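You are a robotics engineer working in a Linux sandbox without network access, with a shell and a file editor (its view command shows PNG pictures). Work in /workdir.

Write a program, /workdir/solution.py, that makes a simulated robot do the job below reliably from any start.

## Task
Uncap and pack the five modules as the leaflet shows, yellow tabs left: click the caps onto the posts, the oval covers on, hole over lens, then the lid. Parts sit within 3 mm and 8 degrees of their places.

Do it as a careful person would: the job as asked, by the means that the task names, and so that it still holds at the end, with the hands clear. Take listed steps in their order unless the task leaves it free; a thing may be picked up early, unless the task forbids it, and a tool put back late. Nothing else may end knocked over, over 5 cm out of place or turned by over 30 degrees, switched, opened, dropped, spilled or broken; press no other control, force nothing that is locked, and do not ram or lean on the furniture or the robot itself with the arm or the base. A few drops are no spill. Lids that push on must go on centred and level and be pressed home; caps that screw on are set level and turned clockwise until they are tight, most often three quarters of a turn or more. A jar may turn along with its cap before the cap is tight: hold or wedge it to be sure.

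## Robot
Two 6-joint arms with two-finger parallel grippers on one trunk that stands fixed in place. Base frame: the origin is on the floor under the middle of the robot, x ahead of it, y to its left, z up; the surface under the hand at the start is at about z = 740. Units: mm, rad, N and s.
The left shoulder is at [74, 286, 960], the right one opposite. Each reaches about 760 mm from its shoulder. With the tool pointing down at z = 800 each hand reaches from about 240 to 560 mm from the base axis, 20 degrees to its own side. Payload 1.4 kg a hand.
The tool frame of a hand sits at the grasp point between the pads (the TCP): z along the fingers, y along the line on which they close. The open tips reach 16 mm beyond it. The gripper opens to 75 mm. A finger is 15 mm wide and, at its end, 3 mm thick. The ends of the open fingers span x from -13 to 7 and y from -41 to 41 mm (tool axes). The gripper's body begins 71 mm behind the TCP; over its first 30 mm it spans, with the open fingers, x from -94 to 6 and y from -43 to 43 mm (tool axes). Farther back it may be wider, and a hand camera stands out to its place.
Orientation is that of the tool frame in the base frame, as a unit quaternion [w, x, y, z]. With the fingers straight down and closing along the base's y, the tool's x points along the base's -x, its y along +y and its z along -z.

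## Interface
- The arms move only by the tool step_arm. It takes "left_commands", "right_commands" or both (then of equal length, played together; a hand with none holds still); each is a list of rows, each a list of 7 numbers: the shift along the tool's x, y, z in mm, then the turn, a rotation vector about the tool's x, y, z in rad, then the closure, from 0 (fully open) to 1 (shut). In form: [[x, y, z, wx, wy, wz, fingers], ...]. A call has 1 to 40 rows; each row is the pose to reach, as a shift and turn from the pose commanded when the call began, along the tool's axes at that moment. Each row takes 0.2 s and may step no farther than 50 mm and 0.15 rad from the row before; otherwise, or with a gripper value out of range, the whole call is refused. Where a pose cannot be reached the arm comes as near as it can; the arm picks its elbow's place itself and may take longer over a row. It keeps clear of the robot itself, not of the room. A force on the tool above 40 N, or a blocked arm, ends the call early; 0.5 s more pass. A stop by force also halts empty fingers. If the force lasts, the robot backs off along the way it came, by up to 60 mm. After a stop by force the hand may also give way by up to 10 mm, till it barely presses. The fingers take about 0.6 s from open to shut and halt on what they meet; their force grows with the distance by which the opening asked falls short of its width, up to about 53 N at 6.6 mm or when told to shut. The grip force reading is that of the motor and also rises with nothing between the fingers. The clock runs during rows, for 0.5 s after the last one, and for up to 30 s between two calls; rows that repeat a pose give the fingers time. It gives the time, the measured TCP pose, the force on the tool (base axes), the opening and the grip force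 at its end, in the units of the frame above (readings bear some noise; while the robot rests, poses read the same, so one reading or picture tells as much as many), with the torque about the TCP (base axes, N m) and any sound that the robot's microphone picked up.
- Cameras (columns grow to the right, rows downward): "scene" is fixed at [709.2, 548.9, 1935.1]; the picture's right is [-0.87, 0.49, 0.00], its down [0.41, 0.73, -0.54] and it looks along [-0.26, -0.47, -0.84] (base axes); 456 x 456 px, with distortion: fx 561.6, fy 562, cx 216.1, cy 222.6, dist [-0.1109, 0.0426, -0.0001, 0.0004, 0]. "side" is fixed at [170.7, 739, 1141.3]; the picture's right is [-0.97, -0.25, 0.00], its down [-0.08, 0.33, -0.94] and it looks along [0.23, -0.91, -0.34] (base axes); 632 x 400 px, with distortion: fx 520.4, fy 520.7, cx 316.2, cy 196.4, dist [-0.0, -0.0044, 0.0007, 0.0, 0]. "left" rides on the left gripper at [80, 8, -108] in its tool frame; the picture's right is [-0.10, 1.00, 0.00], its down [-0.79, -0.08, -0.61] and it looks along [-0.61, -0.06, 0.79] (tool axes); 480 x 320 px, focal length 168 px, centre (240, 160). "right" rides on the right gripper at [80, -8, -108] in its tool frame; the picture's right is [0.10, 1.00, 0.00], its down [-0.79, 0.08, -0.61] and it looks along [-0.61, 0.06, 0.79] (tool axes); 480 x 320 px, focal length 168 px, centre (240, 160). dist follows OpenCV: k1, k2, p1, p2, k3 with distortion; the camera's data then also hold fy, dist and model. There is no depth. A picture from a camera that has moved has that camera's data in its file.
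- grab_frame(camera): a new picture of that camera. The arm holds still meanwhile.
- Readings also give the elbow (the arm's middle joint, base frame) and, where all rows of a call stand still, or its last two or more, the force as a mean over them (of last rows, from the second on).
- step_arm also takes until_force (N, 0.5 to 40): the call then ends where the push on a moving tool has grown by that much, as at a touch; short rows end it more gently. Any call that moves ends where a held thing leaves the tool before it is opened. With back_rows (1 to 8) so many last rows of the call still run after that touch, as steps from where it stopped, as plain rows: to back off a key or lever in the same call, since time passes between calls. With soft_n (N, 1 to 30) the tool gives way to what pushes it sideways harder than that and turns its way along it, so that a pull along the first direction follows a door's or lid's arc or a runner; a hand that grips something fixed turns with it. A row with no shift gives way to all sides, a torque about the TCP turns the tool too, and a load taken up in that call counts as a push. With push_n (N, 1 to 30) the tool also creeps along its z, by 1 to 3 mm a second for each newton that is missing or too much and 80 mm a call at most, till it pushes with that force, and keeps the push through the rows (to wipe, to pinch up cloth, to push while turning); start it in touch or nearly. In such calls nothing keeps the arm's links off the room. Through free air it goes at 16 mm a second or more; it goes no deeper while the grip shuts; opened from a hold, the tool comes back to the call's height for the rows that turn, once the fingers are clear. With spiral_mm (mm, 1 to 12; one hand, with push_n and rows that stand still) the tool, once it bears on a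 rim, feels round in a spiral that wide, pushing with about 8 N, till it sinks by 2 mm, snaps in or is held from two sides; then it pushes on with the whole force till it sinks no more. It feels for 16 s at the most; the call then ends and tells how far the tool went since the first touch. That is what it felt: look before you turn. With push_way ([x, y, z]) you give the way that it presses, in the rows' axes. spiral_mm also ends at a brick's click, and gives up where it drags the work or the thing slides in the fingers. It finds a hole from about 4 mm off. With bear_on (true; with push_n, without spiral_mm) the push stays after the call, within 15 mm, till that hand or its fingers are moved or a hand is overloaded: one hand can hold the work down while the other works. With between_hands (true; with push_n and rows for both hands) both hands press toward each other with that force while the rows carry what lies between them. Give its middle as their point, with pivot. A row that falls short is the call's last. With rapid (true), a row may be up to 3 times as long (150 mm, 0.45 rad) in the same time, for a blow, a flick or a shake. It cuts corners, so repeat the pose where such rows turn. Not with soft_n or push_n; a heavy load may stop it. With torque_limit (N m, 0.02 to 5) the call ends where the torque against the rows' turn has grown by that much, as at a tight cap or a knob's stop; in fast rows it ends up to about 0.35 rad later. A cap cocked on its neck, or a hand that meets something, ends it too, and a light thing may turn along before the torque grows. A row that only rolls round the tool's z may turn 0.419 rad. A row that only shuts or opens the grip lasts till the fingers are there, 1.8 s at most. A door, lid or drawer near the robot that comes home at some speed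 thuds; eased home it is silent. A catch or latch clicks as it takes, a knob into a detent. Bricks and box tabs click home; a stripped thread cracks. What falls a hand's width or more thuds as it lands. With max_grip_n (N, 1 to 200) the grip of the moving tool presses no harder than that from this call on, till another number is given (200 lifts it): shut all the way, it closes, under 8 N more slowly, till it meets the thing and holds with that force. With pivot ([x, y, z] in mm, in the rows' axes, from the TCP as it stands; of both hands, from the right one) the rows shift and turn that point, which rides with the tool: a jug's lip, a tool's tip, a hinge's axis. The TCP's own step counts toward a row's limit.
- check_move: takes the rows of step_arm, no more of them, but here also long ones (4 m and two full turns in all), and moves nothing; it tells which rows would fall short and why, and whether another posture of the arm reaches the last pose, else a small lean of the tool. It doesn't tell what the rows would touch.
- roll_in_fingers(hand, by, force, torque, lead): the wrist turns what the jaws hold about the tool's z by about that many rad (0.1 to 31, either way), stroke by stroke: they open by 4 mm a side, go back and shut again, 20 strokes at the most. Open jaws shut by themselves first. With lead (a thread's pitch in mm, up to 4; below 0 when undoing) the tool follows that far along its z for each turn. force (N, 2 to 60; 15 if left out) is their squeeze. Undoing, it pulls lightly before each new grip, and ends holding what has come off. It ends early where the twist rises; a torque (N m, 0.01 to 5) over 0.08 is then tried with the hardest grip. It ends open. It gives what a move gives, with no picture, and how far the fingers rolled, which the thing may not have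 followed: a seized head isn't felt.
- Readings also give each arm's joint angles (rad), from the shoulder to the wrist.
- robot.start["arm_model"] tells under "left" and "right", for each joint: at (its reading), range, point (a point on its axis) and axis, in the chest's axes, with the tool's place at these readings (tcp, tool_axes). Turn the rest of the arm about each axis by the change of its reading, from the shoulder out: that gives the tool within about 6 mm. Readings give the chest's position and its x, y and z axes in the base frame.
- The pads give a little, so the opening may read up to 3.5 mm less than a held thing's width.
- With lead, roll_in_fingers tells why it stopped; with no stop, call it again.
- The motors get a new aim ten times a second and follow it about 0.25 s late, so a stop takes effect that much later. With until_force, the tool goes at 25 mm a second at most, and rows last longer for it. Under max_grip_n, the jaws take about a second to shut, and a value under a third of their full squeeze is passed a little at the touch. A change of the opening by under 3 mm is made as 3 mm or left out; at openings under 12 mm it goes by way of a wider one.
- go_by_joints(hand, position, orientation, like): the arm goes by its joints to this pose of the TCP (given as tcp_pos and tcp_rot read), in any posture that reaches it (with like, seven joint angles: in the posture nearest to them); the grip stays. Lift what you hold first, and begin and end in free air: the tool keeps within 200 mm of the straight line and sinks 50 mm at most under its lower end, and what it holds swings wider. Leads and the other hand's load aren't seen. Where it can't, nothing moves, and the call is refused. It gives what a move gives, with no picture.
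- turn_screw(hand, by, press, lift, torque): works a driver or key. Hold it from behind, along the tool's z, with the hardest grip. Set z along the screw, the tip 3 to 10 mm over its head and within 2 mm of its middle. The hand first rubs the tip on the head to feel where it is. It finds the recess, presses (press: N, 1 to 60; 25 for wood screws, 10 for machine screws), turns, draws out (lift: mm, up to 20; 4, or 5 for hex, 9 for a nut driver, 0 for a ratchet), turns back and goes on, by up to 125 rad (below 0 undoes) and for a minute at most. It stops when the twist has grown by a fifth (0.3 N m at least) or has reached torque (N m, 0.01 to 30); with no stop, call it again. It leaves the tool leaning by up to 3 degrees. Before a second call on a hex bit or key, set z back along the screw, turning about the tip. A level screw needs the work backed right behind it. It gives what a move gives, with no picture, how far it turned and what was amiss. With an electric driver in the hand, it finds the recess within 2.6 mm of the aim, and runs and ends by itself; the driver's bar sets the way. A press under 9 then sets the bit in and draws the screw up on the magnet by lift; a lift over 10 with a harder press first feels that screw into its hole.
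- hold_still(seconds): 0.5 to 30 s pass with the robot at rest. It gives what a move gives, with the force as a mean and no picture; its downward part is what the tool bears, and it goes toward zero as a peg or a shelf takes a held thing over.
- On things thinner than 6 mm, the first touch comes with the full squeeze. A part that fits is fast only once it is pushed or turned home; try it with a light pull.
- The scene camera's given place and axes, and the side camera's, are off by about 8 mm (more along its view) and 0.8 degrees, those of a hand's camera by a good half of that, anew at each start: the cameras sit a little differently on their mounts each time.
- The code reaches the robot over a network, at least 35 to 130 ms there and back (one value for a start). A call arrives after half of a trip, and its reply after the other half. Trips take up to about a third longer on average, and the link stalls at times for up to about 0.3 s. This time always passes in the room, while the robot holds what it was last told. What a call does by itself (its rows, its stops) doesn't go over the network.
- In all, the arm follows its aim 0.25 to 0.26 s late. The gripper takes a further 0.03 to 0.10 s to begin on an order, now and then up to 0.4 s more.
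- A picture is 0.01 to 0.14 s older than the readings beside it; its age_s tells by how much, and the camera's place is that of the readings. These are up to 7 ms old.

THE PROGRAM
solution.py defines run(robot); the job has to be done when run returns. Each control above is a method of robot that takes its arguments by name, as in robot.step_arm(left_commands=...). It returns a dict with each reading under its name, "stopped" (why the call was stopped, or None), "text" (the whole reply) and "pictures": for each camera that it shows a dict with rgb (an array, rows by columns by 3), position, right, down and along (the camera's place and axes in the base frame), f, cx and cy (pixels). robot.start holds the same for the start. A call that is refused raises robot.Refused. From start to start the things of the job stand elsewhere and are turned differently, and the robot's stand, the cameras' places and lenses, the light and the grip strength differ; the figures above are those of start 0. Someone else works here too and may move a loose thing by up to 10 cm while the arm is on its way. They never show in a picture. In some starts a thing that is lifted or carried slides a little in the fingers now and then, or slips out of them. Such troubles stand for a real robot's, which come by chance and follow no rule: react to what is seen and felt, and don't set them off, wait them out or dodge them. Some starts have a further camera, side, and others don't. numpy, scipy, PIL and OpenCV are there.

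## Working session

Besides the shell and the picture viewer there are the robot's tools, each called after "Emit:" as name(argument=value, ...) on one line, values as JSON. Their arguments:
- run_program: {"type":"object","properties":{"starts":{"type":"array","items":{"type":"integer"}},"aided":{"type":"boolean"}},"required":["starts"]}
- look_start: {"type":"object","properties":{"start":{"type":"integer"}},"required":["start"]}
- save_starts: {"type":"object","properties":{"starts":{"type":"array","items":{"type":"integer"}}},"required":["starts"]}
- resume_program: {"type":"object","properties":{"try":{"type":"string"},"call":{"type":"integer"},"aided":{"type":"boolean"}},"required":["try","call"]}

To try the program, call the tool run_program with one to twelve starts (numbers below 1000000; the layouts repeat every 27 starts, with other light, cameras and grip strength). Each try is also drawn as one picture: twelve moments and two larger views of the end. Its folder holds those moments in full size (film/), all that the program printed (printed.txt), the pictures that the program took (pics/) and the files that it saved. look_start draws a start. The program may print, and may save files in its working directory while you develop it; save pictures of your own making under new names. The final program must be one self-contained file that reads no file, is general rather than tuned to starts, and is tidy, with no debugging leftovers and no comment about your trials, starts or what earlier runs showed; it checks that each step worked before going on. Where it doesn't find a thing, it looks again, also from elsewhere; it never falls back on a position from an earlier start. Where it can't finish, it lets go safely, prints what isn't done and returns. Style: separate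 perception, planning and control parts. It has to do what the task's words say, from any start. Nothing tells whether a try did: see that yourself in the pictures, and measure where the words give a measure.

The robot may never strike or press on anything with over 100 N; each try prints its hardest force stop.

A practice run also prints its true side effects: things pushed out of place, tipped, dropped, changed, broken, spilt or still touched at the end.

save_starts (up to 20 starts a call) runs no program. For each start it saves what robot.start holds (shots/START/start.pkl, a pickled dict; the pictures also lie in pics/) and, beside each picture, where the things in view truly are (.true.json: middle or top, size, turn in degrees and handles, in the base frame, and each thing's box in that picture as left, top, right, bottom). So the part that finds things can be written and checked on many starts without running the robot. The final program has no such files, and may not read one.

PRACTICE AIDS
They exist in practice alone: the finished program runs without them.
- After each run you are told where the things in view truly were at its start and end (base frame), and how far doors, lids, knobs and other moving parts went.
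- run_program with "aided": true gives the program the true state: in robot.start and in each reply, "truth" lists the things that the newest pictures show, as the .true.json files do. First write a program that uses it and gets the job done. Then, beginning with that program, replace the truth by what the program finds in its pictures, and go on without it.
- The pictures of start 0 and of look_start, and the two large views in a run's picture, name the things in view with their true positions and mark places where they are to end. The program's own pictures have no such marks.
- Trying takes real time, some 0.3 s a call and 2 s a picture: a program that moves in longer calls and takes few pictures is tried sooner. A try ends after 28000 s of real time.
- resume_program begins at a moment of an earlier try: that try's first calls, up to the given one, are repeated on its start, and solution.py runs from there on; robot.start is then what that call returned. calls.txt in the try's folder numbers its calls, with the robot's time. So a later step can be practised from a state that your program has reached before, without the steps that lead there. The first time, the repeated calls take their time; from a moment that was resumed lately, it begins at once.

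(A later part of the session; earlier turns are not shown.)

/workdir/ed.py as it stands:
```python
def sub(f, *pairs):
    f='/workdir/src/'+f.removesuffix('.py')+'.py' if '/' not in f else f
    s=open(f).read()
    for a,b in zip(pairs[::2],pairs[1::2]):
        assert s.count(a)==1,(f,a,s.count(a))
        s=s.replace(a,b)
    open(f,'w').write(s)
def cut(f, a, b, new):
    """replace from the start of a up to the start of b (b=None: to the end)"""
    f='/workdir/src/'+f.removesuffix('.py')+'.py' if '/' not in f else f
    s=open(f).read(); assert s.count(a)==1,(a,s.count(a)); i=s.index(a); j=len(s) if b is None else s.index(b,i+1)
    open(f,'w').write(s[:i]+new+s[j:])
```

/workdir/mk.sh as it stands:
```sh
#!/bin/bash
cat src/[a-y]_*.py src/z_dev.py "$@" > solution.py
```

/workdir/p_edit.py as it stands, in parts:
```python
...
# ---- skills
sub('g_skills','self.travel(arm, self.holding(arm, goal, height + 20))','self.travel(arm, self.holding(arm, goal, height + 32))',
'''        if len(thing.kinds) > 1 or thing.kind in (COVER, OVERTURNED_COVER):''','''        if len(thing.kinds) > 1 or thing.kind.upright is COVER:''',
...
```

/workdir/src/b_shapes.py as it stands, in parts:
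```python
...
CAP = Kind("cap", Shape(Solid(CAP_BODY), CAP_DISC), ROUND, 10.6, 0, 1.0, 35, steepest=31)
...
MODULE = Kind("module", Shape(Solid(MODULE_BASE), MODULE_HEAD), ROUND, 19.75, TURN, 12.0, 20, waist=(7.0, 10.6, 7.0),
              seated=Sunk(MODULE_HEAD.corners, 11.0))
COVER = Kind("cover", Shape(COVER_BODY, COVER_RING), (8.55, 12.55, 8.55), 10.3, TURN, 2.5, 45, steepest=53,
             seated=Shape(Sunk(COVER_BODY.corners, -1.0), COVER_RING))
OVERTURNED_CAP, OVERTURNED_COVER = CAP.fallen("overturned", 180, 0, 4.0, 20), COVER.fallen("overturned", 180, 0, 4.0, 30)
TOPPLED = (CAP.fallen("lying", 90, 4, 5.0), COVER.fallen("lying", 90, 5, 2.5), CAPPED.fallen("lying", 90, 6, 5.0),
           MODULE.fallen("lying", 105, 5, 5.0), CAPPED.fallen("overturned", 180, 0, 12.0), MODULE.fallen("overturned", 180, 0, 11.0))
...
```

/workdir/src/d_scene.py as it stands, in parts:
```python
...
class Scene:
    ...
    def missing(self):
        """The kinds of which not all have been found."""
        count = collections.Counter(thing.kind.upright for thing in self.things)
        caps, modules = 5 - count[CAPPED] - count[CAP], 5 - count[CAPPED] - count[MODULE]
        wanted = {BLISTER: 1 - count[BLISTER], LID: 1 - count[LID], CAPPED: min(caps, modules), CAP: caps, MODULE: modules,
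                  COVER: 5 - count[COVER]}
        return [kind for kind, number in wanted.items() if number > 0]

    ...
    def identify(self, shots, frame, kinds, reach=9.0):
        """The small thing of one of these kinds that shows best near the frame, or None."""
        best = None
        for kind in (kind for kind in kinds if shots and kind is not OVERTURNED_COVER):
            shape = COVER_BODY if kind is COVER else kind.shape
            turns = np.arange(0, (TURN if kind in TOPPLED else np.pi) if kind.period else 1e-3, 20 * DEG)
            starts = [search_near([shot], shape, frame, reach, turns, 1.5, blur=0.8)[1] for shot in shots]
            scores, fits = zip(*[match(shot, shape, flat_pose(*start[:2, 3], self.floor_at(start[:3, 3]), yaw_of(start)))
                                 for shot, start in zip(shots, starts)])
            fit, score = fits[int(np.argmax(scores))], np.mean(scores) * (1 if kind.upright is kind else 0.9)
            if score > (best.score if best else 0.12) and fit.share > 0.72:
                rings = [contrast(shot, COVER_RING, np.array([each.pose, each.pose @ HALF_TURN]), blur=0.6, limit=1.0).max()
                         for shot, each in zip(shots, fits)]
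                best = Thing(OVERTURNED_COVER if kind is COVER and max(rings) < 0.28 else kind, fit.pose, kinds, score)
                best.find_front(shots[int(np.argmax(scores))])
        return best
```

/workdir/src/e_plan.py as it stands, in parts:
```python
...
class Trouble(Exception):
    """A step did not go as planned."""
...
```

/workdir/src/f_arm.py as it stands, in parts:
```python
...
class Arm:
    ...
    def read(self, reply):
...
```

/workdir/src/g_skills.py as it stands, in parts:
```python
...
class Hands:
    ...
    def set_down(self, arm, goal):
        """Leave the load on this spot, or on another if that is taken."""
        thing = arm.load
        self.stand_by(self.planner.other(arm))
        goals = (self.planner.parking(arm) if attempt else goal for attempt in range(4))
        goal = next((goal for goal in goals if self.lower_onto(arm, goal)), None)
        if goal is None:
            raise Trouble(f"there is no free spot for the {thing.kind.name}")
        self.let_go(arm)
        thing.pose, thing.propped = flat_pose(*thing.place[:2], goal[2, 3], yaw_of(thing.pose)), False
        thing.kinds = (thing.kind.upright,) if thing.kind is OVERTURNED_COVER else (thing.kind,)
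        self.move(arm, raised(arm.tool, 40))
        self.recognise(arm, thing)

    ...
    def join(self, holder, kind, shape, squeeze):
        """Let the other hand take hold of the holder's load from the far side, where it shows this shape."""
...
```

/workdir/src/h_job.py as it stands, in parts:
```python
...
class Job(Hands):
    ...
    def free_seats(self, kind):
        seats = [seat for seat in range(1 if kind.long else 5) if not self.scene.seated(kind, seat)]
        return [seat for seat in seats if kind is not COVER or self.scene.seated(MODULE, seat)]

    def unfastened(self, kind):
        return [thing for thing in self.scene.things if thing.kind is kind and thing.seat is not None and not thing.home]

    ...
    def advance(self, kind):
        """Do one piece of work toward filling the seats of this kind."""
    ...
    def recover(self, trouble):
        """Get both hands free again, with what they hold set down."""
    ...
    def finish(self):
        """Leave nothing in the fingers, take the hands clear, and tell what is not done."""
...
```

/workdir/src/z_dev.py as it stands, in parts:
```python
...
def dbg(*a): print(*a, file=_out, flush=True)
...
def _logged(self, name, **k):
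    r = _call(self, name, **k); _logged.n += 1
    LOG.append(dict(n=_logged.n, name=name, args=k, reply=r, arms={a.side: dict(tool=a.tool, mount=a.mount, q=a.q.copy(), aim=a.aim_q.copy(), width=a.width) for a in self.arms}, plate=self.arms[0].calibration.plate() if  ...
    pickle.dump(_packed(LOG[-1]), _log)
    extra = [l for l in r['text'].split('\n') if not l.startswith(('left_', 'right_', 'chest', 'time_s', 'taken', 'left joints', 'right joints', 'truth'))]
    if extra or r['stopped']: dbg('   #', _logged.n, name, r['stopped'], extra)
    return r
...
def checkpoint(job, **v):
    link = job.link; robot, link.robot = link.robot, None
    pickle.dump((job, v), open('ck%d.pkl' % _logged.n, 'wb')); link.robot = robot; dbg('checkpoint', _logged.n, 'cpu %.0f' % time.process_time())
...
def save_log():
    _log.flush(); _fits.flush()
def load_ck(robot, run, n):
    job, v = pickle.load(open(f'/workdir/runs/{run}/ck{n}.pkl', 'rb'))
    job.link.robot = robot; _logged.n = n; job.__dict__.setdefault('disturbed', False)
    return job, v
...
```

```bash
cd /workdir && python - <<'E'
from ed import *
sub('g_skills', "        thing.kinds = (thing.kind.upright,) if thing.kind is OVERTURNED_COVER else (thing.kind,)\n", "        thing.kinds = (thing.kind,)\n")
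sub('d_scene', "        for kind in (kind for kind in kinds if shots and kind is not OVERTURNED_COVER):", "        for kind in dict.fromkeys(COVER if kind is OVERTURNED_COVER else kind for kind in kinds if shots):")
E
cat > e26.py <<'E'
import traceback, os
def guarded(f):
    try: f()
    except Exception: dbg(traceback.format_exc()); print('EXC', traceback.format_exc()[-200:])
    finally: save_log()
def run(robot):
    job, v = load_ck(robot, '052_start557', 314)
    def body():
        job.recover(Trouble('resumed'))
        mishaps = 0
        while (job.free_seats(CAP) or job.unfastened(CAP) or any(t.kind in TOPPLED for t in job.scene.things) or job.scene.missing()) and mishaps < 5 and _logged.n < 900:
            try: job.advance(CAP if job.free_seats(CAP) else MODULE); checkpoint(job)
            except Trouble as t: mishaps += 1; job.recover(t)
        job.finish(); print('calls', _logged.n, 'cpu %.0f' % time.process_time())
    guarded(body)
E
./mk.sh e26.py; sed -n 240,256p runs/052_start557/dev.txt | cut -c1-170
```

```text
    300 sight capped module [351.5 332.2 747.6] yaw -18 err [ 1.5 -1.8 -0.4] yaw 0.0 
    302 sight capped module [351.4 332.6 748.1] yaw -18 err [ 1.4 -1.4  0.1] yaw 0.0 
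    hovering [ 1.48 -0.31 14.05]
    arrived [ 2.6  -0.24  0.41]
    settled [-0.34 -0.03 -0.52]
    closed 24.9 expected 24.8
    in hand 1 [ 0.25 -0.14 -0.93] [ 0.07 -0.16  0.  ] askew 0.0
    307 held capped module [350.1 332.7 770.9] yaw -18 err [ 0.1 -1.3  0.9] yaw -0.0 
  meeting [380.   0. 870.] [-0.17  0.96  0.22]
   # 308 step_arm None ['heard: pop']
    plate 230 0.87 [ 0.44  0.02 -0.36]
    in hand 1 [-0.02 -0.01 -0.02] [-0.   -0.09  0.  ] askew 0.0
    310 held capped module [380.7   0.2 867.7] yaw -20 err [ 62.  149.8 120. ] yaw -0.0 
    plate 161 0.62 [ 0.12  0.03 -0.11]

TROUBLE the right hand does not see the capped module in the other
checkpoint 314 cpu 66
```

Emit:
resume_program(try="052_start557", call=314, aided=true)

```text
start 557: the program ran to its end; ended at 1111 s after 307 calls; force stops 0; side effects: none; picture: runs/053_start557/film.png
truly, at the start (base frame, mm): blister strip middle [298.0, -242.0, 746.0], turned 85.0 degrees; sample module middle [426.0, 366.0, 758.0], turned -73.0 degrees; sample module middle [390.0, 267.0, 758.0], turned -168.0 degrees; sample module middle [350.0, 334.0, 758.0], turned 2.0 degrees; sample module middle [309.0, 401.0, 758.0], turned -128.0 degrees; sample module middle [273.0, 301.0, 758.0], turned 52.0 degrees; round transport cap middle [426.0, 366.0, 765.0], turned -73.0 degrees; oval face cover middle [429.0, -174.0, 745.0], turned 94.0 degrees; round transport cap middle [390.0, 267.0, 765.0], turned -168.0 degrees; oval face cover middle [440.0, -268.0, 753.0], turned -81.0 degrees; round transport cap middle [350.0, 334.0, 765.0], turned 2.0 degrees; oval face cover middle [593.0, -218.0, 745.0], turned -170.0 degrees; round transport cap middle [309.0, 401.0, 765.0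], turned -128.0 degrees; oval face cover middle [520.0, -216.0, 745.0], turned -16.0 degrees; round transport cap middle [273.0, 301.0, 765.0], turned 52.0 degrees; oval face cover middle [430.0, -404.0, 753.0], turned 96.0 degrees
truly, at the end (base frame, mm): blister strip middle [345.0, 29.0, 756.0], turned 90.0 degrees; sample module middle [276.0, 179.0, 750.0], turned -177.0 degrees; sample module middle [390.0, 267.0, 758.0], turned -168.0 degrees; sample module middle [522.0, 93.0, 752.0], turned -95.0 degrees; sample module middle [476.0, 182.0, 750.0], turned 159.0 degrees; sample module middle [317.0, -140.0, 750.0], turned 117.0 degrees; round transport cap middle [420.0, 120.0, 768.0], turned -152.0 degrees; oval face cover middle [429.0, -174.0, 745.0], turned 94.0 degrees; round transport cap middle [420.0, 30.0, 767.0], turned 50.0 degrees; oval face cover middle [440.0, -268.0, 753.0], turned -81.0 degrees; round transport cap middle [278.0, -24.0, 746.0], turned -105.0 degrees; oval face cover middle [593.0, -218.0, 745.0], turned -170.0 degrees; round transport cap middle [420.0, -15.0, 767.0], turned 112.0 degrees; oval face cover middle [520.0, -216.0, 745.0], turned -16.0 degrees; round transport cap middle [420.0, 75.0, 767.0], turned -60.0 degrees; oval face cover middle [430.0, -404.0, 753.0], turned 96.0 degrees
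Not done: 1 caps on the posts, 5 modules in the pockets, 5 covers on the modules, the lid on the blister
calls 621 cpu 27
```

```bash
cd /workdir && grep -v 'plate \|cal \|mount\|hovering\|arrived\|settled\|in hand\|survey\|^$\|push' runs/053_start557/dev.txt | cut -c1-170
```

```text
TROUBLE resumed
checkpoint 314 cpu 1
    stands [ 0.09 -0.57 -2.75]
  plan capped module left cost 0.0 final False lean 0 askew -0 open 36.8 None
    329 recognise capped module [310.9 399.3 747.2] yaw -16 err [ 1.9 -1.7 -0.8] yaw 0.0 
  plan capped module left cost 0.0 final False lean 0 askew -0 open 36.8 None
    331 recognise capped module [310.4 399.7 747.5] yaw -15 err [ 1.4 -1.3 -0.5] yaw 0.0 
    333 sight capped module [310.6 399.8 748.3] yaw -15 err [ 1.6 -1.2  0.3] yaw -0.0 
    335 sight capped module [310.6 400.4 748.8] yaw -15 err [ 1.6 -0.6  0.8] yaw -0.0 
    top -0.4 [ 0.04  0.31 -0.34] [ 0.2 -0.4  8.6]
    closed 24.9 expected 24.8
    345 held capped module [309.4 399.4 769.9] yaw -15 err [ 1.5 -1.6  0.9] yaw 0.0 
  meeting [380.   0. 870.] [-0.17  0.96  0.22]
    348 held capped module [380.6   0.3 867.8] yaw -20 err [-0.1 -1.1  0. ] yaw -0.0 
    taker sees [-1.89 -1.1   0.89 -0.04 -0.03 66.41] [0.27 0.13 2.84]
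    taker sees [-1.74 -1.04  2.28 -0.06 -0.04 66.19] [0.24 0.12 2.67]
    touch: gap -0.7 holder moved [-0.42  0.1  -0.49] [-0.1 -2.8 -0.8] [0.2 1.9 1.9]
    taker sees [-0.69 -0.21  2.96 -0.06 -0.04 66.35] [0.18 0.11 0.3 ]
    closed 24.0 expected 24.8
   # 364 step_arm None ['heard: pop']
    368 held cap [368.5  60.7 879.4] yaw -19 err [ 0.6 -1.1  0.5] yaw -0.0 
  deliver cap 1 cost 0.3 True
    371 held cap [418.2 -16.6 787.9] yaw -135 err [-1.8 -1.5  0.3] yaw 0.0 
    373 held cap [420.3 -17.5 776.8] yaw -135 err [-1.7 -1.4  0.2] yaw -0.0 
checkpoint 373 cpu 5
    375 held cap [418.3 -15.2 769. ] yaw -135 err [-1.6 -1.3  0.4] yaw -0.0 
    DIP cap [0. 0.] calls 5 [-1.  -0.5 -2.  -0.7  0.  -0.2] -1.8 
   # 378 step_arm None ['heard: snap']
    380 held cap [417.6 -16.4 761.3] yaw -135 err [-2.3 -1.4 -0.3] yaw -0.0 
    DOWN cap [ 0.3 -0.2 -0.4 -0.2  0.   0.1] -0.3 1
checkpoint 382 cpu 5
    closed 24.4 expected 14.6
    closed 13.5 expected 14.4
    stands [0.99 0.67 2.94]
    414 recognise module [474.6 179.5 739.8] yaw 163 err [-1.4 -2.5 -0.2] yaw 3.7 front 1.00
checkpoint 414 cpu 7
  plan capped module left cost 0.0 final False lean 0 askew -0 open 36.8 None
    420 recognise capped module [274.5 -19.  739.2] yaw -100 err [-42.5 121.   -0.8] yaw 0.0 
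  plan capped module left cost 0.0 final False lean 0 askew -0 open 36.8 None
    428 recognise capped module [274.3 -18.  737.4] yaw -100 err [-42.7 122.1  -2.6] yaw 0.0 
    top -5.6 [ 0.63 -1.15 -5.61] [ 0.7 -0.9  2.4]
    closed 25.3 expected 24.8
    441 held capped module [273.1 -18.4 755.6] yaw -100 err [-44.3 121.5  15.5] yaw -0.0 
  meeting [380.   0. 870.] [-0.17  0.96  0.22]
TROUBLE the capped module has shifted in the fingers
checkpoint 444 cpu 10
    stands [ 0.38 -0.56 -3.71]
  plan capped module left cost 0.0 final False lean 0 askew -0 open 36.8 None
    458 recognise capped module [275.7 -17.3 739.2] yaw -120 err [-41.3 122.7  -0.8] yaw -0.0 
  plan capped module left cost 0.0 final False lean 0 askew -0 open 36.8 None
    466 recognise capped module [275.8 -17.4 738.6] yaw -120 err [-41.2 122.6  -1.4] yaw 0.0 
    top -6.0 [ 0.84 -1.7  -6.03] [ 0.  -0.1  3.1]
    closed 23.1 expected 24.8
    479 held capped module [276.9 -17.5 756.5] yaw -120 err [-40.2 122.3  16.5] yaw -0.0 
  meeting [380.   0. 870.] [-0.17  0.96  0.22]
    482 held capped module [381.8  -0.9 868.4] yaw -30 err [ 63.1 148.7 120.7] yaw -0.0 
TROUBLE the right hand does not see the capped module in the other
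checkpoint 487 cpu 14
    stands [ 0.1  -1.98 -1.79]
  plan capped module left cost 0.0 final False lean 0 askew -0 open 36.8 None
    503 recognise capped module [274.4 -21.3 739.3] yaw -120 err [-42.5 118.7  -0.7] yaw -0.0 
  plan capped module left cost 0.0 final False lean 0 askew -0 open 36.8 None
    509 recognise capped module [277.3 -22.3 738.4] yaw -120 err [-39.7 117.7  -1.6] yaw -0.0 
    top -6.1 [ 0.36 -1.28 -6.07] [-0.1  0.6  1.2]
    closed 23.8 expected 24.8
    523 held capped module [276.7 -23.3 757.3] yaw -120 err [-40.3 116.5  17.3] yaw 0.0 
  meeting [380.   0. 870.] [-0.17  0.96  0.22]
    526 held capped module [381.3  -0.9 868.5] yaw -30 err [ 62.6 148.7 120.7] yaw -0.0 
TROUBLE the right hand does not see the capped module in the other
checkpoint 531 cpu 18
    stands [ 0.55 -0.67 -3.74]
  plan capped module left cost 0.0 final False lean 0 askew -0 open 36.8 None
    549 recognise capped module [275.2 -21.6 739.4] yaw -120 err [-41.7 118.4  -0.6] yaw -0.0 
  plan capped module left cost 0.0 final False lean 0 askew -0 open 36.8 None
    557 recognise capped module [274.4 -20.  738.6] yaw -120 err [-42.6 120.   -1.4] yaw -0.0 
    top -6.7 [ 0.46 -3.01 -6.62] [ 0.5 -0.4  1.8]
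    closed 23.1 expected 24.8
    570 held capped module [274.1 -20.3 757.3] yaw -120 err [-42.9 119.4  17.3] yaw -0.0 
  meeting [340.   0. 870.] [0.   0.98 0.22]
TROUBLE the capped module has shifted in the fingers
checkpoint 573 cpu 22
    stands [ 0.2   1.17 -3.18]
  plan capped module left cost 0.0 final False lean 0 askew -0 open 36.8 None
    587 recognise capped module [273.8 -18.1 739.3] yaw -120 err [-43.2 121.9  -0.7] yaw 0.0 
  plan capped module left cost 0.0 final False lean 0 askew -0 open 36.8 None
    595 recognise capped module [273.8 -18.2 738.8] yaw -120 err [-43.2 121.8  -1.2] yaw 0.0 
    top -5.8 [ 0.87 -1.65 -5.79] [0.4 0.1 2. ]
    closed 22.9 expected 24.8
TROUBLE the capped module has shifted in the fingers
checkpoint 609 cpu 26
    stands [ 2.22 -0.94 -2.37]
```

```bash
cd /workdir && sed -n 175,192p runs/052_start557/dev.txt | cut -c1-170; for r in runs/04[5-9]_* runs/052_*; do echo $r $(grep -o "heard: [a-z]*" $r/dev.txt | cut -d' ' -f2 | cut -c1-3 | tr '\n' ' '); done | grep pop
```

```text
checkpoint 216 cpu 60
    plate 180 0.90 [-0.   -0.08  0.02]
    in hand 1 [ 0.04  0.01 -0.01] [-0.   -0.73  0.  ] askew 0.0
    218 held cap [418.1 119.5 767.9] yaw -76 err [-0.9 -0.4  0.3] yaw -0.0 
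    DIP cap [0. 0.] calls 11 [-0.9 -0.5 -3.1 -0.3 -1.2 -0.4] -2.9 
    push 8 [-3.7  2.1 10.5] [419.38 117.98 776.03] 24.3
    push 14 [-3.   2.5 15.4] [419.07 117.32 774.98] 24.3
    push 19 [-1.9  2.  21.5] [418.87 117.24 774.49] 24.3
    push 23 [-2.3  2.  24.2] [418.5  117.01 774.1 ] 24.3
   # 224 step_arm None ['heard: snap']
    push 27 [-0.1  1.2 26.8] [418.52 117.   773.96] 24.3
   # 225 step_arm None ['heard: pop']
    plate 178 0.92 [0.06 0.24 0.11]
    in hand 1 [ 0.03 -0.05 -0.19] [-0.   -0.62 -0.  ] askew 0.0
    226 held cap [419.1 119.  762.9] yaw -75 err [-0.9 -1.   0.3] yaw -0.0 
    DOWN cap [-0.2  0.3  1.2 -0.1  0.3  0.1] 1.2 2
checkpoint 228 cpu 60
    plate 281 0.79 [ 1.08  0.23 -0.32]
runs/045_start0 pop sna pop sna pop sna pop sna pop sna pop sna sna sna sna sna sna sna
runs/045_start1 pop sna pop sna pop sna pop sna pop sna sna sna sna sna sna sna
runs/045_start11 pop sna pop sna pop sna pop sna pop sna pop sna sna sna sna sna sna sna
runs/045_start12 pop sna pop sna pop sna pop sna pop sna sna sna sna sna sna sna
runs/045_start14 pop sna pop sna pop sna pop sna pop pop sna sna sna sna sna sna sna
runs/045_start16 pop sna pop sna pop sna pop sna pop sna sna sna sna sna sna sna
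runs/045_start2 pop sna pop sna pop sna pop sna pop sna pop sna sna sna sna sna sna sna
runs/045_start8 pop sna pop sna pop sna pop sna pop sna sna sna sna sna
runs/049_start543 pop sna pop sna pop sna pop sna pop sna sna sna
runs/049_start544 pop sna pop sna pop sna pop pop sna pop sna sna sna sna sna sna sna
runs/049_start545 pop sna pop sna pop sna pop sna pop sna sna sna sna sna
runs/049_start546 pop sna pop sna pop sna pop sna pop sna sna sna sna sna sna sna
runs/049_start547 pop sna pop sna pop sna pop sna pop sna pop sna sna sna sna sna sna sna
runs/049_start549 pop sna pop pop sna pop sna pop sna pop sna sna sna sna sna sna sna
runs/049_start550 pop sna pop sna pop sna pop pop sna sna sna sna sna sna sna sna
runs/049_start553 pop sna pop sna pop sna pop sna pop sna sna sna sna sna sna sna
runs/052_start555 pop sna pop sna pop sna pop sna pop sna sna sna sna sna sna sna
runs/052_start557 pop sna pop sna pop pop sna pop pop sna sna sna sna
runs/052_start558 pop sna pop sna pop sna pop sna pop sna sna sna sna sna sna sna
runs/052_start559 pop sna pop sna pop sna pop sna pop sna sna sna sna sna sna sna
runs/052_start560 pop sna pop sna pop sna pop sna thu pop sna sna sna sna sna sna sna
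runs/052_start561 pop sna pop sna pop sna pop sna pop sna sna sna sna sna sna sna
runs/052_start562 pop sna pop sna pop pop sna pop sna sna sna sna sna sna sna sna
runs/052_start563 pop sna pop pop sna pop sna pop sna sna sna sna sna
```

```bash
cd /workdir && cat src/c_vision.py
```

```text
# ======================================================================================
# Perception: pictures, and fitting shapes to them
# ======================================================================================

GAMMA = 2.2


def shade(light):
    """The picture's value for an amount of light."""
    return 255 * np.maximum(light, 0) ** (1 / GAMMA)


def sample(image, uv):
    """The image's values at any array of pixel positions."""
    flat = np.asarray(uv, np.float32).reshape(-1, 2)
    padded = np.zeros((-(-len(flat) // 1024) * 1024, 2), np.float32)
    padded[:len(flat)] = flat
    if not len(flat):
        return np.zeros(np.shape(uv)[:-1] + image.shape[2:], image.dtype)
    values = cv2.remap(image, padded.reshape(-1, 1024, 2), None, cv2.INTER_CUBIC, borderMode=cv2.BORDER_REPLICATE)
    return values.reshape((-1,) + image.shape[2:])[:len(flat)].reshape(np.shape(uv)[:-1] + image.shape[2:])


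def picture_pose(picture):
    return pose(picture["position"], nearest_rotation(np.transpose([picture[k] for k in ("right", "down", "along")])))


class Shot:
    """A picture without distortion, the pose of its camera, and the pixels that are hidden."""

    def __init__(self, picture, camera=None):
        self.camera = picture_pose(picture) if camera is None else camera
        self.focal = np.array([picture["f"], picture.get("fy", picture["f"])])
        self.centre = np.array([picture["cx"], picture["cy"]]) - 0.5
        rgb = np.ascontiguousarray(picture["rgb"], np.uint8)
        if "dist" in picture:
            matrix = np.array([[self.focal[0], 0, self.centre[0]], [0, self.focal[1], self.centre[1]], [0, 0, 1]])
            rgb = cv2.undistort(rgb, matrix, np.array(picture["dist"], float))
        self.rgb = rgb.astype(np.float32)
        light = (self.rgb / 255) ** GAMMA
        red, green, blue = np.moveaxis(light, -1, 0)
        self.channels = [light.mean(2), blue.copy(), light.max(2), red - green, green - blue + 0.005, (red - green) / (red + green + 0.01)]
        self.hidden = np.zeros(rgb.shape[:2], np.uint8)
        self.blurred = {}

    def smooth(self, channel, blur):
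        if (channel, blur) not in self.blurred:
            self.blurred[channel, blur] = cv2.GaussianBlur(np.log(shade(self.channels[channel]) + 15), (0, 0), blur)
        return self.blurred[channel, blur]

    @property
    def eye(self):
        return self.camera[:3, 3]

    def pixels(self, local):
        return local[..., :2] / np.maximum(local[..., 2:], 0.1) * self.focal + self.centre

    def project(self, points):
        return self.pixels(apply(inverse(self.camera), points))

    def on_plane(self, uv, height):
        local = (np.asarray(uv, float) - self.centre) / self.focal
        rays = np.concatenate([local, np.ones(local.shape[:-1] + (1,))], -1) @ self.camera[:3, :3].T
        return self.eye + rays * (height - self.eye[2]) / np.minimum(rays[..., 2:], -1e-3)

    def masked(self, hulls, margin=2):
        """The same shot with these convex bodies hidden as well."""
        shot = Shot.__new__(Shot)
        shot.__dict__.update(self.__dict__)
        mask = np.zeros_like(self.hidden)
        for hull in hulls:
            local = apply(inverse(self.camera), hull)
            if local[:, 2].max() > 5:
                uv = np.round(np.clip(self.pixels(local), -4000, 4000)).astype(np.int32)
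                cv2.fillConvexPoly(mask, cv2.convexHull(uv), 1)
        if margin:
            mask = cv2.dilate(mask, cv2.getStructuringElement(cv2.MORPH_ELLIPSE, (2 * margin + 1,) * 2))
        shot.hidden = self.hidden | mask
        return shot

    def sees(self, uv):
        ij = np.round(uv).astype(int)
        size = np.array(self.hidden.shape[::-1])
        inside = ((ij >= 3) & (ij < size - 3)).all(-1)
        ij = np.clip(ij, 0, size - 1)
        return inside & (self.hidden[ij[..., 1], ij[..., 0]] == 0)

    def share_seen(self, shape, frame):
        points = shape.edges(apply(inverse(frame), self.eye))[0]
        return self.sees(self.project(apply(frame, points))).sum() / max(len(points), 1)

    def edge_pixels(self, frame, points, tangents):
        """Where edges of a thing at this pose (or these poses) lie, and their outward normals."""
        relative = inverse(self.camera) @ frame
        local = apply(relative, points)
        normal = np.cross(local, tangents @ np.swapaxes(relative[..., :3, :3], -1, -2))[..., :2]
        return self.pixels(local), normal / (np.linalg.norm(normal, axis=-1, keepdims=True) + 1e-9), local


def find_edges(image, uv, normals, reach, polarity):
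    """The offset and the height of the clearest step in brightness along each normal."""
    offsets = np.arange(-reach - 1, reach + 1.01, 0.5)
    lines = uv[:, None] + offsets[:, None] * normals[:, None]
    sideways = (normals[:, ::-1] * [1, -1])[:, None]
    profile = sample(image, np.stack([lines - sideways, lines, lines + sideways])).mean(0)
    slope, offsets = profile[:, 2:] - profile[:, :-2], offsets[1:-1]
    slope = np.where(polarity[:, None] == EITHER, np.abs(slope), slope * polarity[:, None])
    height = np.abs(shade(profile[:, 2:]) - shade(profile[:, :-2])) * (slope > 0)
    peak = np.zeros(slope.shape, bool)
    peak[:, 1:-1] = (slope[:, 1:-1] >= slope[:, :-2]) & (slope[:, 1:-1] > slope[:, 2:])
    merit = np.where(peak, height, 0) * np.exp(-0.5 * (offsets / reach) ** 2)
    k, rows = merit.argmax(1).clip(1, len(offsets) - 2), np.arange(len(uv))
    before, best, after = slope[rows, k - 1], slope[rows, k], slope[rows, k + 1]
    found = merit.max(1) > 0
    offset = offsets[k] + 0.25 * (before - after) / np.minimum(before - 2 * best + after, -1e-12)
    return np.where(found, offset, 0), np.where(found, height[rows, k], 0)


def contrast(shot, shape, frames, blur=1.2, limit=0.4):
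    """For each pose, how well the shape's edges lie on steps in brightness."""
    eye = apply(inverse(frames[len(frames) // 2]), shot.eye)
    (points, tangents, channel, polarity), scores = shape.edges(eye), []
    for first in range(0, len(frames), 1000):
        uv, normals, _ = shot.edge_pixels(frames[first:first + 1000], points, tangents)
        steps = np.zeros(uv.shape[:2], np.float32)
        for k in np.unique(channel):
            image = shot.smooth(k, blur)
            here, stride = uv[:, channel == k], normals[:, channel == k] * 1.3 * blur
            steps[:, channel == k] = sample(image, here + stride) - sample(image, here - stride)
        steps = np.clip(np.where(polarity == EITHER, np.abs(steps), steps * polarity), -limit, limit)
        seen = shot.sees(uv)
        scores.append((steps * seen).sum(1) / np.maximum(seen.sum(1), 0.5 * len(points) + 1))
    return np.concatenate(scores)


def best_pose(shot, shape, frames, **options):
    return frames[contrast(shot, shape, frames, **options).argmax()]


def search_near(shots, shape, frame, reach, turns=(0.0,), step=1.0, **options):
    """The best contrast of a shape that is shifted and turned on its floor, and its pose there."""
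    shifts, found = pose(grid(span(reach, step), span(reach, step), [0])), []
    for turn in turns:
        frames = frame @ shifts @ flat_pose(0, 0, 0, turn)
        scores = np.mean([contrast(shot, shape, frames, **options) for shot in shots], axis=0)
        found.append((scores.max(), frames[scores.argmax()]))
    return max(found, key=lambda pair: pair[0])


def slide_lid(shot, frame):
    """The pose of a lid whose sides are placed well, slid until its ends fit too."""
    steps = grid(span(102, 1.5), span(2, 1), [0])
    scores = sum(contrast(shot, shape, frame @ pose(steps), limit=0.1) for shape in (LID.shape, LID_ENDS))
    return frame @ pose(steps[(scores * (1 - np.abs(steps[:, 0]) / 600)).argmax()])


class Fit:
    """A shape's pose as found in a shot; information is about a step in the thing's own frame."""

    def __init__(self, frame, information, matched, visible):
        self.pose, self.information, self.matched = frame, information, matched
        self.share = matched / max(visible, 1)


def fit_shape(shot, shape, start, spread, expected=None, reaches=(4, 2.5, 1.5), faintest=5.0):
    """Move a shape from the start pose onto the picture's edges.

    spread holds the standard deviations, or the covariance, of a step from the expected pose, in
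    the thing's frame. A slight bloom of all bright areas over the dark ones is allowed for.
    """
    expected = start if expected is None else expected
    prior = np.diag(1 / np.square(spread)) if np.ndim(spread) == 1 else np.linalg.inv(spread)
    frame = start
    for reach in reaches:
        points, tangents, channel, polarity = shape.edges(apply(inverse(frame), shot.eye))
        uv, normals, _ = shot.edge_pixels(frame, points, tangents)
        seen = shot.sees(uv)
        offset, height = np.zeros(len(uv)), np.zeros(len(uv))
        for k in np.unique(channel[seen]):
            pick = seen & (channel == k)
            offset[pick], height[pick] = find_edges(shot.channels[k], uv[pick], normals[pick], reach, polarity[pick])
        target = uv + offset[:, None] * normals
        clear = (height > faintest) * np.minimum(1, height / (3 * faintest))
        for scale in np.array([0.6, 0.4, 0.3, 0.3]) * reach:
            relative = inverse(shot.camera) @ frame
            local = apply(relative, points)
            error = ((shot.pixels(local) - target) * normals).sum(1)
            depth = np.maximum(local[:, 2:], 5.0)
            across = normals * shot.focal / depth
            pull = np.column_stack([across, -(across * local[:, :2] / depth).sum(1)]) @ relative[:3, :3]
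            jacobian = np.hstack([pull, np.cross(points, pull)])
            weight = clear / (1 + (error / scale) ** 2) ** 2 / 0.4 ** 2
            bloom = weight * polarity / np.sqrt(weight @ polarity ** 2 + 0.15 ** -2)
            weighted = jacobian.T * weight - np.outer(jacobian.T @ bloom, bloom)
            information = weighted @ jacobian
            gradient = weighted @ error + prior @ pose_step(inverse(expected) @ frame)
            frame = frame @ step_pose(-np.linalg.solve(information + prior, gradient))
    return Fit(frame, information, int(((clear > 0) & (np.abs(error) < 0.7)).sum()), int(seen.sum()))


def ledge_evidence(shot, frame, shifts):
    """For each lengthwise shift of a held lid, how plainly its nearer ledge pales the red of the tray behind."""
    way = np.sign(apply(inverse(frame), shot.eye)[0])

    def tint(low, high):
        points = grid(way * np.arange(low, high, 0.5), span(15, 1.5), [LID_ON_BLISTER]) + shifts[:, None, None] * np.array([1, 0, 0])
        return np.median(sample(shot.channels[TINT], shot.project(apply(frame, points))), axis=1)

    inside, ledge, outside = tint(78, 85), tint(86.5, 89.5), tint(91.5, 97.5)
    return np.minimum(2 * np.minimum(inside - ledge, outside - inside), outside - ledge).clip(0, 0.2)


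def gauge_lid(shot, expected):
    """The exact pose of a held lid that is seen against a red tray, or None if that is in doubt."""
    shifts = span(22, 0.5)
    frames = expected @ pose(np.outer(shifts, [1, 0, 0]))
    scores = sum(contrast(shot, shape, frames, blur=0.7, limit=0.15) for shape in (LID_LEDGE, LID_OVER_TRAY))
    scores += 0.6 * (ledge_evidence(shot, expected, shifts) * (np.abs(shifts[:, None] - shifts) <= 4)).max(1)
    best = scores.argmax()
    fit = fit_shape(shot, LID_OVER_TRAY, frames[best], [3, 0.3, 2, 0.01, 0.02, 0.015], reaches=(2, 1.5), faintest=2.5)
    dbg('    gauge', shifts[best], '%.3f %.3f %.2f' % (scores[best], scores[np.abs(shifts - shifts[best]) > 2].max(), fit.share))  # DEV
    return fit.pose if scores[best] > scores[np.abs(shifts - shifts[best]) > 2].max() + 0.015 and fit.share > 0.3 else None


def find_mount(picture, tool):
    """The hand camera's true pose in the tool frame, from the outline of the open fingers."""
    nominal = inverse(tool) @ picture_pose(picture)
    shot = Shot(picture, np.eye(4))
    expected = inverse(nominal)
    fingers = Fingers(75.0)
    start = best_pose(shot, fingers, pose(grid(span(10, 2), span(10, 2), span(20, 4))) @ expected, blur=1.5)
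    fit = fit_shape(shot, fingers, start, [6, 6, 6, 0.006, 0.006, 0.006], expected, (4, 3, 2, 1.5))
    return inverse(fit.pose), fit.share


def blobs(mask, smallest):
    count, _, stats, centres = cv2.connectedComponentsWithStats(mask.astype(np.uint8))
    return [(centres[k], stats[k, 4]) for k in range(1, count) if stats[k, 4] >= smallest]


def yellowness(rgb):
    red, green, blue = np.moveaxis(rgb, -1, 0)
    return (np.minimum(red, 1.15 * green) - blue) / (red + 20)


def guess_plate(shots):
    """The plate's rough pose, from its row of five yellow posts, or None."""
    row = POST_PITCH * np.arange(-2, 3)
    best, best_score = None, 2.5
    for shot in shots:
        found = [shot.on_plane(uv, TABLE_Z + 17)[:2] for uv, _ in blobs(yellowness(shot.rgb) > 0.42, 15)]
        found = np.array([xy for xy in found if 200 < xy[0] < 750 and abs(xy[1]) < 450]).reshape(-1, 2)
        for a, b in itertools.permutations(found, 2):
            gaps = round(np.linalg.norm(b - a) / POST_PITCH)
            along = (b - a) / np.linalg.norm(b - a)
            if not 2 <= gaps <= 4 or along[1] < 0.7:
                continue
            posts = a + (row[:, None] - row[0]) * (b - a) / (gaps * POST_PITCH)
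            miss = np.linalg.norm(posts[:, None] - found, axis=2).min(1)
            score = np.exp(-(miss / 8) ** 2).sum() - abs(np.linalg.norm(b - a) / gaps - POST_PITCH) / 10
            if score > best_score:
                best, best_score = flat_pose(*posts[2], TABLE_Z, np.arctan2(-along[0], along[1])), score
    return best


def search_plate(shot, shape, expected):
    """The plate's pose in a shot whose camera may be off by several degrees."""
    frame = expected
    for turn, roll, depth, step, blur in ((0.26, 0.12, 0.0, 0.02, 2.5), (0.03, 0.06, 24.0, 0.01, 1.5)):
        steps = grid([0], [0], span(depth, 8.0), span(turn, step), span(turn, step), span(roll, 2 * step))
        frame = best_pose(shot, shape, shot.camera @ step_pose(steps) @ inverse(shot.camera) @ frame, blur=blur)
    return fit_shape(shot, shape, frame, [20, 20, 20, 0.1, 0.1, 0.1], reaches=(7, 5, 3, 2, 1.5))


class Map:
    """A grid on a level plane, onto which shots are laid."""

    CELL = 2.0

    def __init__(self, low, high, height):
        xs, ys = (np.arange(a, b, self.CELL) for a, b in zip(low, high))
        self.points = grid(xs, ys, [height]).reshape(len(xs), len(ys), 3)

    def lay(self, shot, image):
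        """The image's values on the grid, and where the shot has a fair view of it."""
        uv = shot.project(self.points)
        rays = shot.eye - self.points
        return sample(image, uv), shot.sees(uv) & (rays[..., 2] > 0.4 * np.linalg.norm(rays, axis=-1))

    def slopes(self, shots, channel, faint):
        """The direction of the sharp steps in brightness that the shots agree on."""
        total, count = 0.0, 0.5
        for shot in shots:
            image, seen = self.lay(shot, shot.smooth(channel, 0.5))
            image = cv2.GaussianBlur(image, (0, 0), 1.2)
            slope = np.stack(np.gradient(image), -1)
            broad = np.linalg.norm(cv2.GaussianBlur(slope, (0, 0), 4.0), axis=-1, keepdims=True)
            seen = cv2.erode(seen.astype(np.uint8), np.ones((5, 5)))[..., None]
            total = total + seen * slope / (np.linalg.norm(slope, axis=-1, keepdims=True) + broad + faint)
            count = count + seen
        return (total / count).astype(np.float32)

    def match(self, shots, half, channel, faint, holes=(), border=0.0):
        """The best place, away from the border, for a bright rectangle with dark holes, and how well it shows."""
        slopes = self.slopes(shots, channel, faint)
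        xy, normals = rounded_box(*half, 0, self.CELL)
        ends = np.abs(normals[:, 0]) > 0.5
        weights = np.where(ends, 0.4 / ends.sum(), 0.6 / (~ends).sum()) / (1 + bool(holes))
        for hole in holes:
            xy, normals = np.vstack([xy, hole.xy]), np.vstack([normals, -hole.normal])
            weights = np.r_[weights, np.full(len(hole.xy), 0.5 / len(holes) / len(hole.xy))]
        allowed = np.minimum(self.points - self.points[0, 0], self.points[-1, -1] - self.points)[..., :2].min(-1) >= border
        size, found = int(np.hypot(*half) / self.CELL) + 2, []
        for yaw in np.arange(0, np.pi, 1.5 * DEG):
            turn = rotation(yaw * UP)[:2, :2]
            kernel = np.zeros((2 * size + 1, 2 * size + 1, 2), np.float32)
            cells = np.round(xy @ turn.T / self.CELL).astype(int) + size
            np.add.at(kernel, tuple(cells.T), -weights[:, None] * normals @ turn.T)
            score = allowed * sum(cv2.filter2D(slopes[..., k], -1, kernel[..., k], borderType=cv2.BORDER_CONSTANT) for k in (0, 1))
            x, y, _ = self.points.reshape(-1, 3)[score.argmax()]
            found.append((float(score.max()), x, y, yaw))
        score, x, y, yaw = max(found)
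        return score, flat_pose(x, y, TABLE_Z, yaw)

    def dark_spots(self, shot):
        """The middles of dark patches of the size of a module or a cover."""
        image, seen = self.lay(shot, shade(shot.channels[VALUE]))
        around = cv2.medianBlur(np.clip(image, 0, 255).astype(np.uint8), 41)
        dark = cv2.morphologyEx((image < 0.68 * around).astype(np.uint8), cv2.MORPH_CLOSE, np.ones((3, 3)))
        dark = cv2.morphologyEx(dark * seen, cv2.MORPH_OPEN, np.ones((3, 3)))
        return [self.points[int(round(row)), int(round(column))] for (column, row), area in blobs(dark, 25) if area < 420]


def match(shot, shape, start):
    """How well a small thing that stands near this pose shows, and its fit."""
    fit = fit_shape(shot, shape, start, [3, 3, 1, 1e-3, 1e-3, 0.3], reaches=(2, 1.5))
    return contrast(shot, shape, fit.pose[None], blur=0.6, limit=0.6)[0] * fit.share ** 2, fit


def tab_turn(shot, frame):
    """By how much a module's pose has to be turned for the yellow tab to be where it shows; None if it does not."""
    turns = np.arange(-np.pi, np.pi, 2 * DEG)
    frames = frame @ pose(axes=rotation(turns[:, None] * UP))
    points = apply(frames, TAB + grid([-0.3], span(3, 1.5), [-1.5, -0.5, 0.5]))
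    uv, rays = shot.project(points), shot.eye - points.mean(1)
    facing = (frames[:, :3, 0] * rays).sum(1) < 0.25 * np.linalg.norm(rays, axis=1)
    yellow = yellowness(sample(shot.rgb, uv))
    scores = (yellow - np.median(yellow)).mean(1) * facing
    best = scores.argmax()
    return turns[best] - 1.5 * DEG if scores[best] > 0.15 and shot.sees(uv[best]).mean() > 0.7 else None


def track_tab(shot, frame):
    """The pose of a module that has slid in its pocket, from its yellow tab; None if that does not show."""
    point = apply(frame, TAB)
    uv = shot.project(point) + grid(span(8, 0.4), span(8, 0.4)) * shot.focal / np.linalg.norm(shot.eye - point)
    red, green, blue = (np.maximum(sample(shot.rgb, uv), 1).T / 255) ** GAMMA
    yellow = red + green - blue * np.median((red + green) / blue)
    weights = np.clip(yellow / yellow.max() - 0.25, 0, 0.35)
    head = sample(shot.rgb, shot.project(apply(frame, grid([-3, 0, 3], [-5, 0, 5], [13, 18])))).mean(1)
    bright = np.percentile(red + green, 90)
    if yellow.max() < 0.13 * bright or not 25 < np.count_nonzero(weights) < 260 or 2 * (np.median(head) / 255) ** GAMMA > 0.16 * bright:
        return None
    return shifted(frame, shot.on_plane(weights @ uv / weights.sum(), point[2]) - point)


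def turn_about_tab(shot, frame):
    """The pose of a module whose tab is placed well, turned so that its head fits too; None if that does not show."""
    frames = frame @ pose(TAB, rotation(span(36 * DEG, DEG)[:, None] * UP)) @ pose(-TAB)
    uv, normals, _ = shot.edge_pixels(frames, *MODULE.seated.edges(apply(inverse(frame), shot.eye))[:2])
    if not uv.size:
        return None
    image = cv2.GaussianBlur(shot.channels[GREY], (0, 0), 0.6) ** 0.7
    outside, inside = sample(image, uv + normals), sample(image, uv - normals)
    scores = ((outside - inside) * shot.sees(uv)).mean(1) / np.percentile(outside, 90)
    return frames[max(scores.argmax() - 2, 0)] if scores.max() > 0.15 else None


def ring_evidence(shot, frame):
    """Above zero if a cover's white ring, which lies off its middle, is where the pose has it; below if opposite."""
    outline = fit_shape(shot, COVER_BODY, frame, [2, 2, 1, 1e-3, 1e-3, 0.1], reaches=(2, 1.5))
    rings = contrast(shot, COVER_RING, np.array([outline.pose, outline.pose @ HALF_TURN]), blur=0.6, limit=1.0)
    return (rings[0] - rings[1]) * outline.share
```

```bash
cd /workdir && cat > u7.py <<'E'
import glob,re
for r in sorted(glob.glob('runs/04[3-9]_*')+glob.glob('runs/052_*')):
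    L=open(r+'/dev.txt').read().split('\n')
    ev=[(int(re.search(r'# (\d+)',l).group(1)), re.search(r'heard: ([^\]]*)',l).group(1), i) for i,l in enumerate(L) if 'heard' in l]
    for a,b in zip(ev,ev[1:]):
        if 'snap' in a[1] and 'pop' in b[1] and b[0]-a[0]<14: print(r,a,b); print('\n'.join(x[:130] for x in L[a[2]-3:b[2]+6] if 'plate' not in x and 'in hand' not in x))
    for a in ev:
        if ',' in a[1] or ' ' in a[1].strip("'"): print(r,'multi',a)
E
python u7.py; grep -h "DOWN cap" runs/04[5-9]_*/dev.txt runs/052_*/dev.txt | awk '{print $(NF-1), $NF}' | sort -n | uniq -c | tr '\n' ';'
```

```text
runs/043_start0 multi (619, "snap', 'stops so far: 1, the hardest at 40 N'", 408)
runs/043_start0 multi (1543, "snap', 'stops so far: 1, the hardest at 40 N'", 1552)
runs/043_start0 multi (1594, "snap', 'stops so far: 1, the hardest at 40 N'", 1635)
runs/043_start0 multi (1663, "snap', 'stops so far: 1, the hardest at 40 N'", 1740)
runs/043_start8 multi (496, "snap', 'stops so far: 1'", 333)
runs/043_start8 multi (534, "pop', 'stops so far: 1'", 383)
runs/043_start8 multi (957, "snap', 'stops so far: 3'", 994)
runs/043_start8 multi (1129, "snap', 'stops so far: 3'", 1268)
runs/043_start8 multi (1384, "snap', 'stops so far: 3'", 1658)
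runs/045_start14 (460, "snap'", 333) (461, "pop'", 335)
    457 held cap [418.3 -64.9 770. ] yaw -150 err [0.3 0.1 0.4] yaw -0.0 
    DIP cap [0. 0.] calls 5 [ 0.9 -1.2 -1.   0.2 -0.   0.1] -0.9 
    push 8 [-3.5  2.7 10.4] [418.03 -66.16 775.81] 23.2
   # 460 step_arm None ['heard: snap']
    push 14 [-3.9  4.3 15.4] [417.57 -65.59 774.09] 23.2
   # 461 step_arm None ['heard: pop']
    462 held cap [419.9 -65.8 764.6] yaw -150 err [-0.1 -0.8 -0. ] yaw 0.0 
    DOWN cap [-0.1  0.4  2.9 -0.4 -0.2 -0. ] 3.0 2
checkpoint 464 cpu 88
runs/049_start544 (382, "snap'", 285) (383, "pop'", 287)
    379 held cap [ 467.7 -166.6  768.1] yaw -0 err [-1.2 -1.6  0.5] yaw -0.0 
    DIP cap [0. 0.] calls 8 [-1.2 -0.4 -2.9  0.4  0.6 -0.1] -2.8 
    push 8 [-0.2 -0.2 11. ] [ 469.2  -164.9   775.05] 23.5
   # 382 step_arm None ['heard: snap']
    push 14 [ 2.1  0.2 16.9] [ 468.76 -165.03  773.92] 23.5
   # 383 step_arm None ['heard: pop']
    384 held cap [ 469.  -165.9  762.1] yaw -1 err [-1.  -1.  -0.5] yaw 0.0 
    DOWN cap [ 0.   0.3  0.4  0.7 -0.2 -0.1] 0.6 2
checkpoint 386 cpu 101
runs/049_start547 (372, "snap'", 274) (373, "pop'", 276)
    369 held cap [ 419.9 -114.6  764.3] yaw 15 err [-0.1  0.4  1.7] yaw -0.0 
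    DIP cap [0. 0.] calls 5 [-0.5  0.1 -6.7 -0.1  0.3 -0.1] -6.6 
    push 8 [ 3.7 -2.7 14.9] [ 419.31 -115.28  773.71] 23.5
   # 372 step_arm None ['heard: snap']
    push 14 [ 3.2 -2.3 19.2] [ 417.12 -114.28  770.73] 23.2
   # 373 step_arm None ['heard: pop']
    374 held cap [ 417.7 -116.6  762.1] yaw 15 err [-2.3 -1.6  0.5] yaw -0.0 
    DOWN cap [-3.1 -1.3  0.4 -0.4  0.  -0.3] 0.5 2
   # 375 step_arm None ['heard: snap']
runs/049_start549 (115, "snap'", 99) (116, "pop'", 101)
    DIP cap [0. 0.] calls 5 [-0.8 -1.8 -3.2 -1.6 -0.1  0.1] -2.9 
    push 8 [ 5.1 -2.6  6.1] [468.63 123.11 776.31] 23.7
    push 14 [ 5.5 -2.3 10.9] [468.2  122.81 775.55] 23.5
   # 115 step_arm None ['heard: snap']
    push 19 [ 1.4 -0.4 12.7] [467.58 123.02 774.61] 23.5
   # 116 step_arm None ['heard: pop']
    117 held cap [468.9 123.8 761.2] yaw -91 err [-1.1 -1.1 -1.4] yaw -0.0 
    DOWN cap [ 1.1 -0.1 -0.5  0.3 -0.8 -0.2] -0.3 2
checkpoint 119 cpu 57
runs/052_start557 (224, "snap'", 183) (225, "pop'", 185)
    push 14 [-3.   2.5 15.4] [419.07 117.32 774.98] 24.3
    push 19 [-1.9  2.  21.5] [418.87 117.24 774.49] 24.3
    push 23 [-2.3  2.  24.2] [418.5  117.01 774.1 ] 24.3
   # 224 step_arm None ['heard: snap']
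    push 27 [-0.1  1.2 26.8] [418.52 117.   773.96] 24.3
   # 225 step_arm None ['heard: pop']
    226 held cap [419.1 119.  762.9] yaw -75 err [-0.9 -1.   0.3] yaw -0.0 
    DOWN cap [-0.2  0.3  1.2 -0.1  0.3  0.1] 1.2 2
checkpoint 228 cpu 60
runs/052_start560 multi (434, "thud', 'stopped in row 7 (right hand): the held thing left the tool; the commanded pose is now the measured one'", 316)
      1 -1.3 1;      1 -1.2 0;      2 -1.2 1;      1 -0.7 1;      4 -0.6 1;      2 -0.4 1;      1 -0.3 0;      1 -0.3 1;      1 -0.3 2;      3 -0.2 0;      3 -0.2 1;      4 -0.1 1;      1 -0.0 1;      4 0.0 1;      5 0.1 1;      4 0.2 1;      5 0.3 1;      1 0.4 0;      3 0.4 1;      7 0.5 1;      1 0.5 2;      2 0.6 0;      8 0.6 1;      1 0.6 2;      7 0.7 1;      1 0.8 1;      6 0.9 1;      1 1.0 0;      1 1.0 1;      2 1.1 0;      6 1.1 1;      5 1.2 1;      1 1.2 2;      5 1.3 1;      1 1.5 0;      5 1.5 1;      1 1.7 1;      1 1.8 1;      1 1.9 0;      2 1.9 1;      2 2.0 0;      1 2.0 1;      1 2.2 1;      1 2.3 0;      1 2.4 1;      1 2.9 0;      1 3.0 2;      1 5.4 0;      1 5.5 0;      1 5.7 0;      1 5.9 0;      1 6.2 0;      1 6.7 0;      1 6.8 0;      1 7.8 0;      1 8.5 0;      1 10.4 0;
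```

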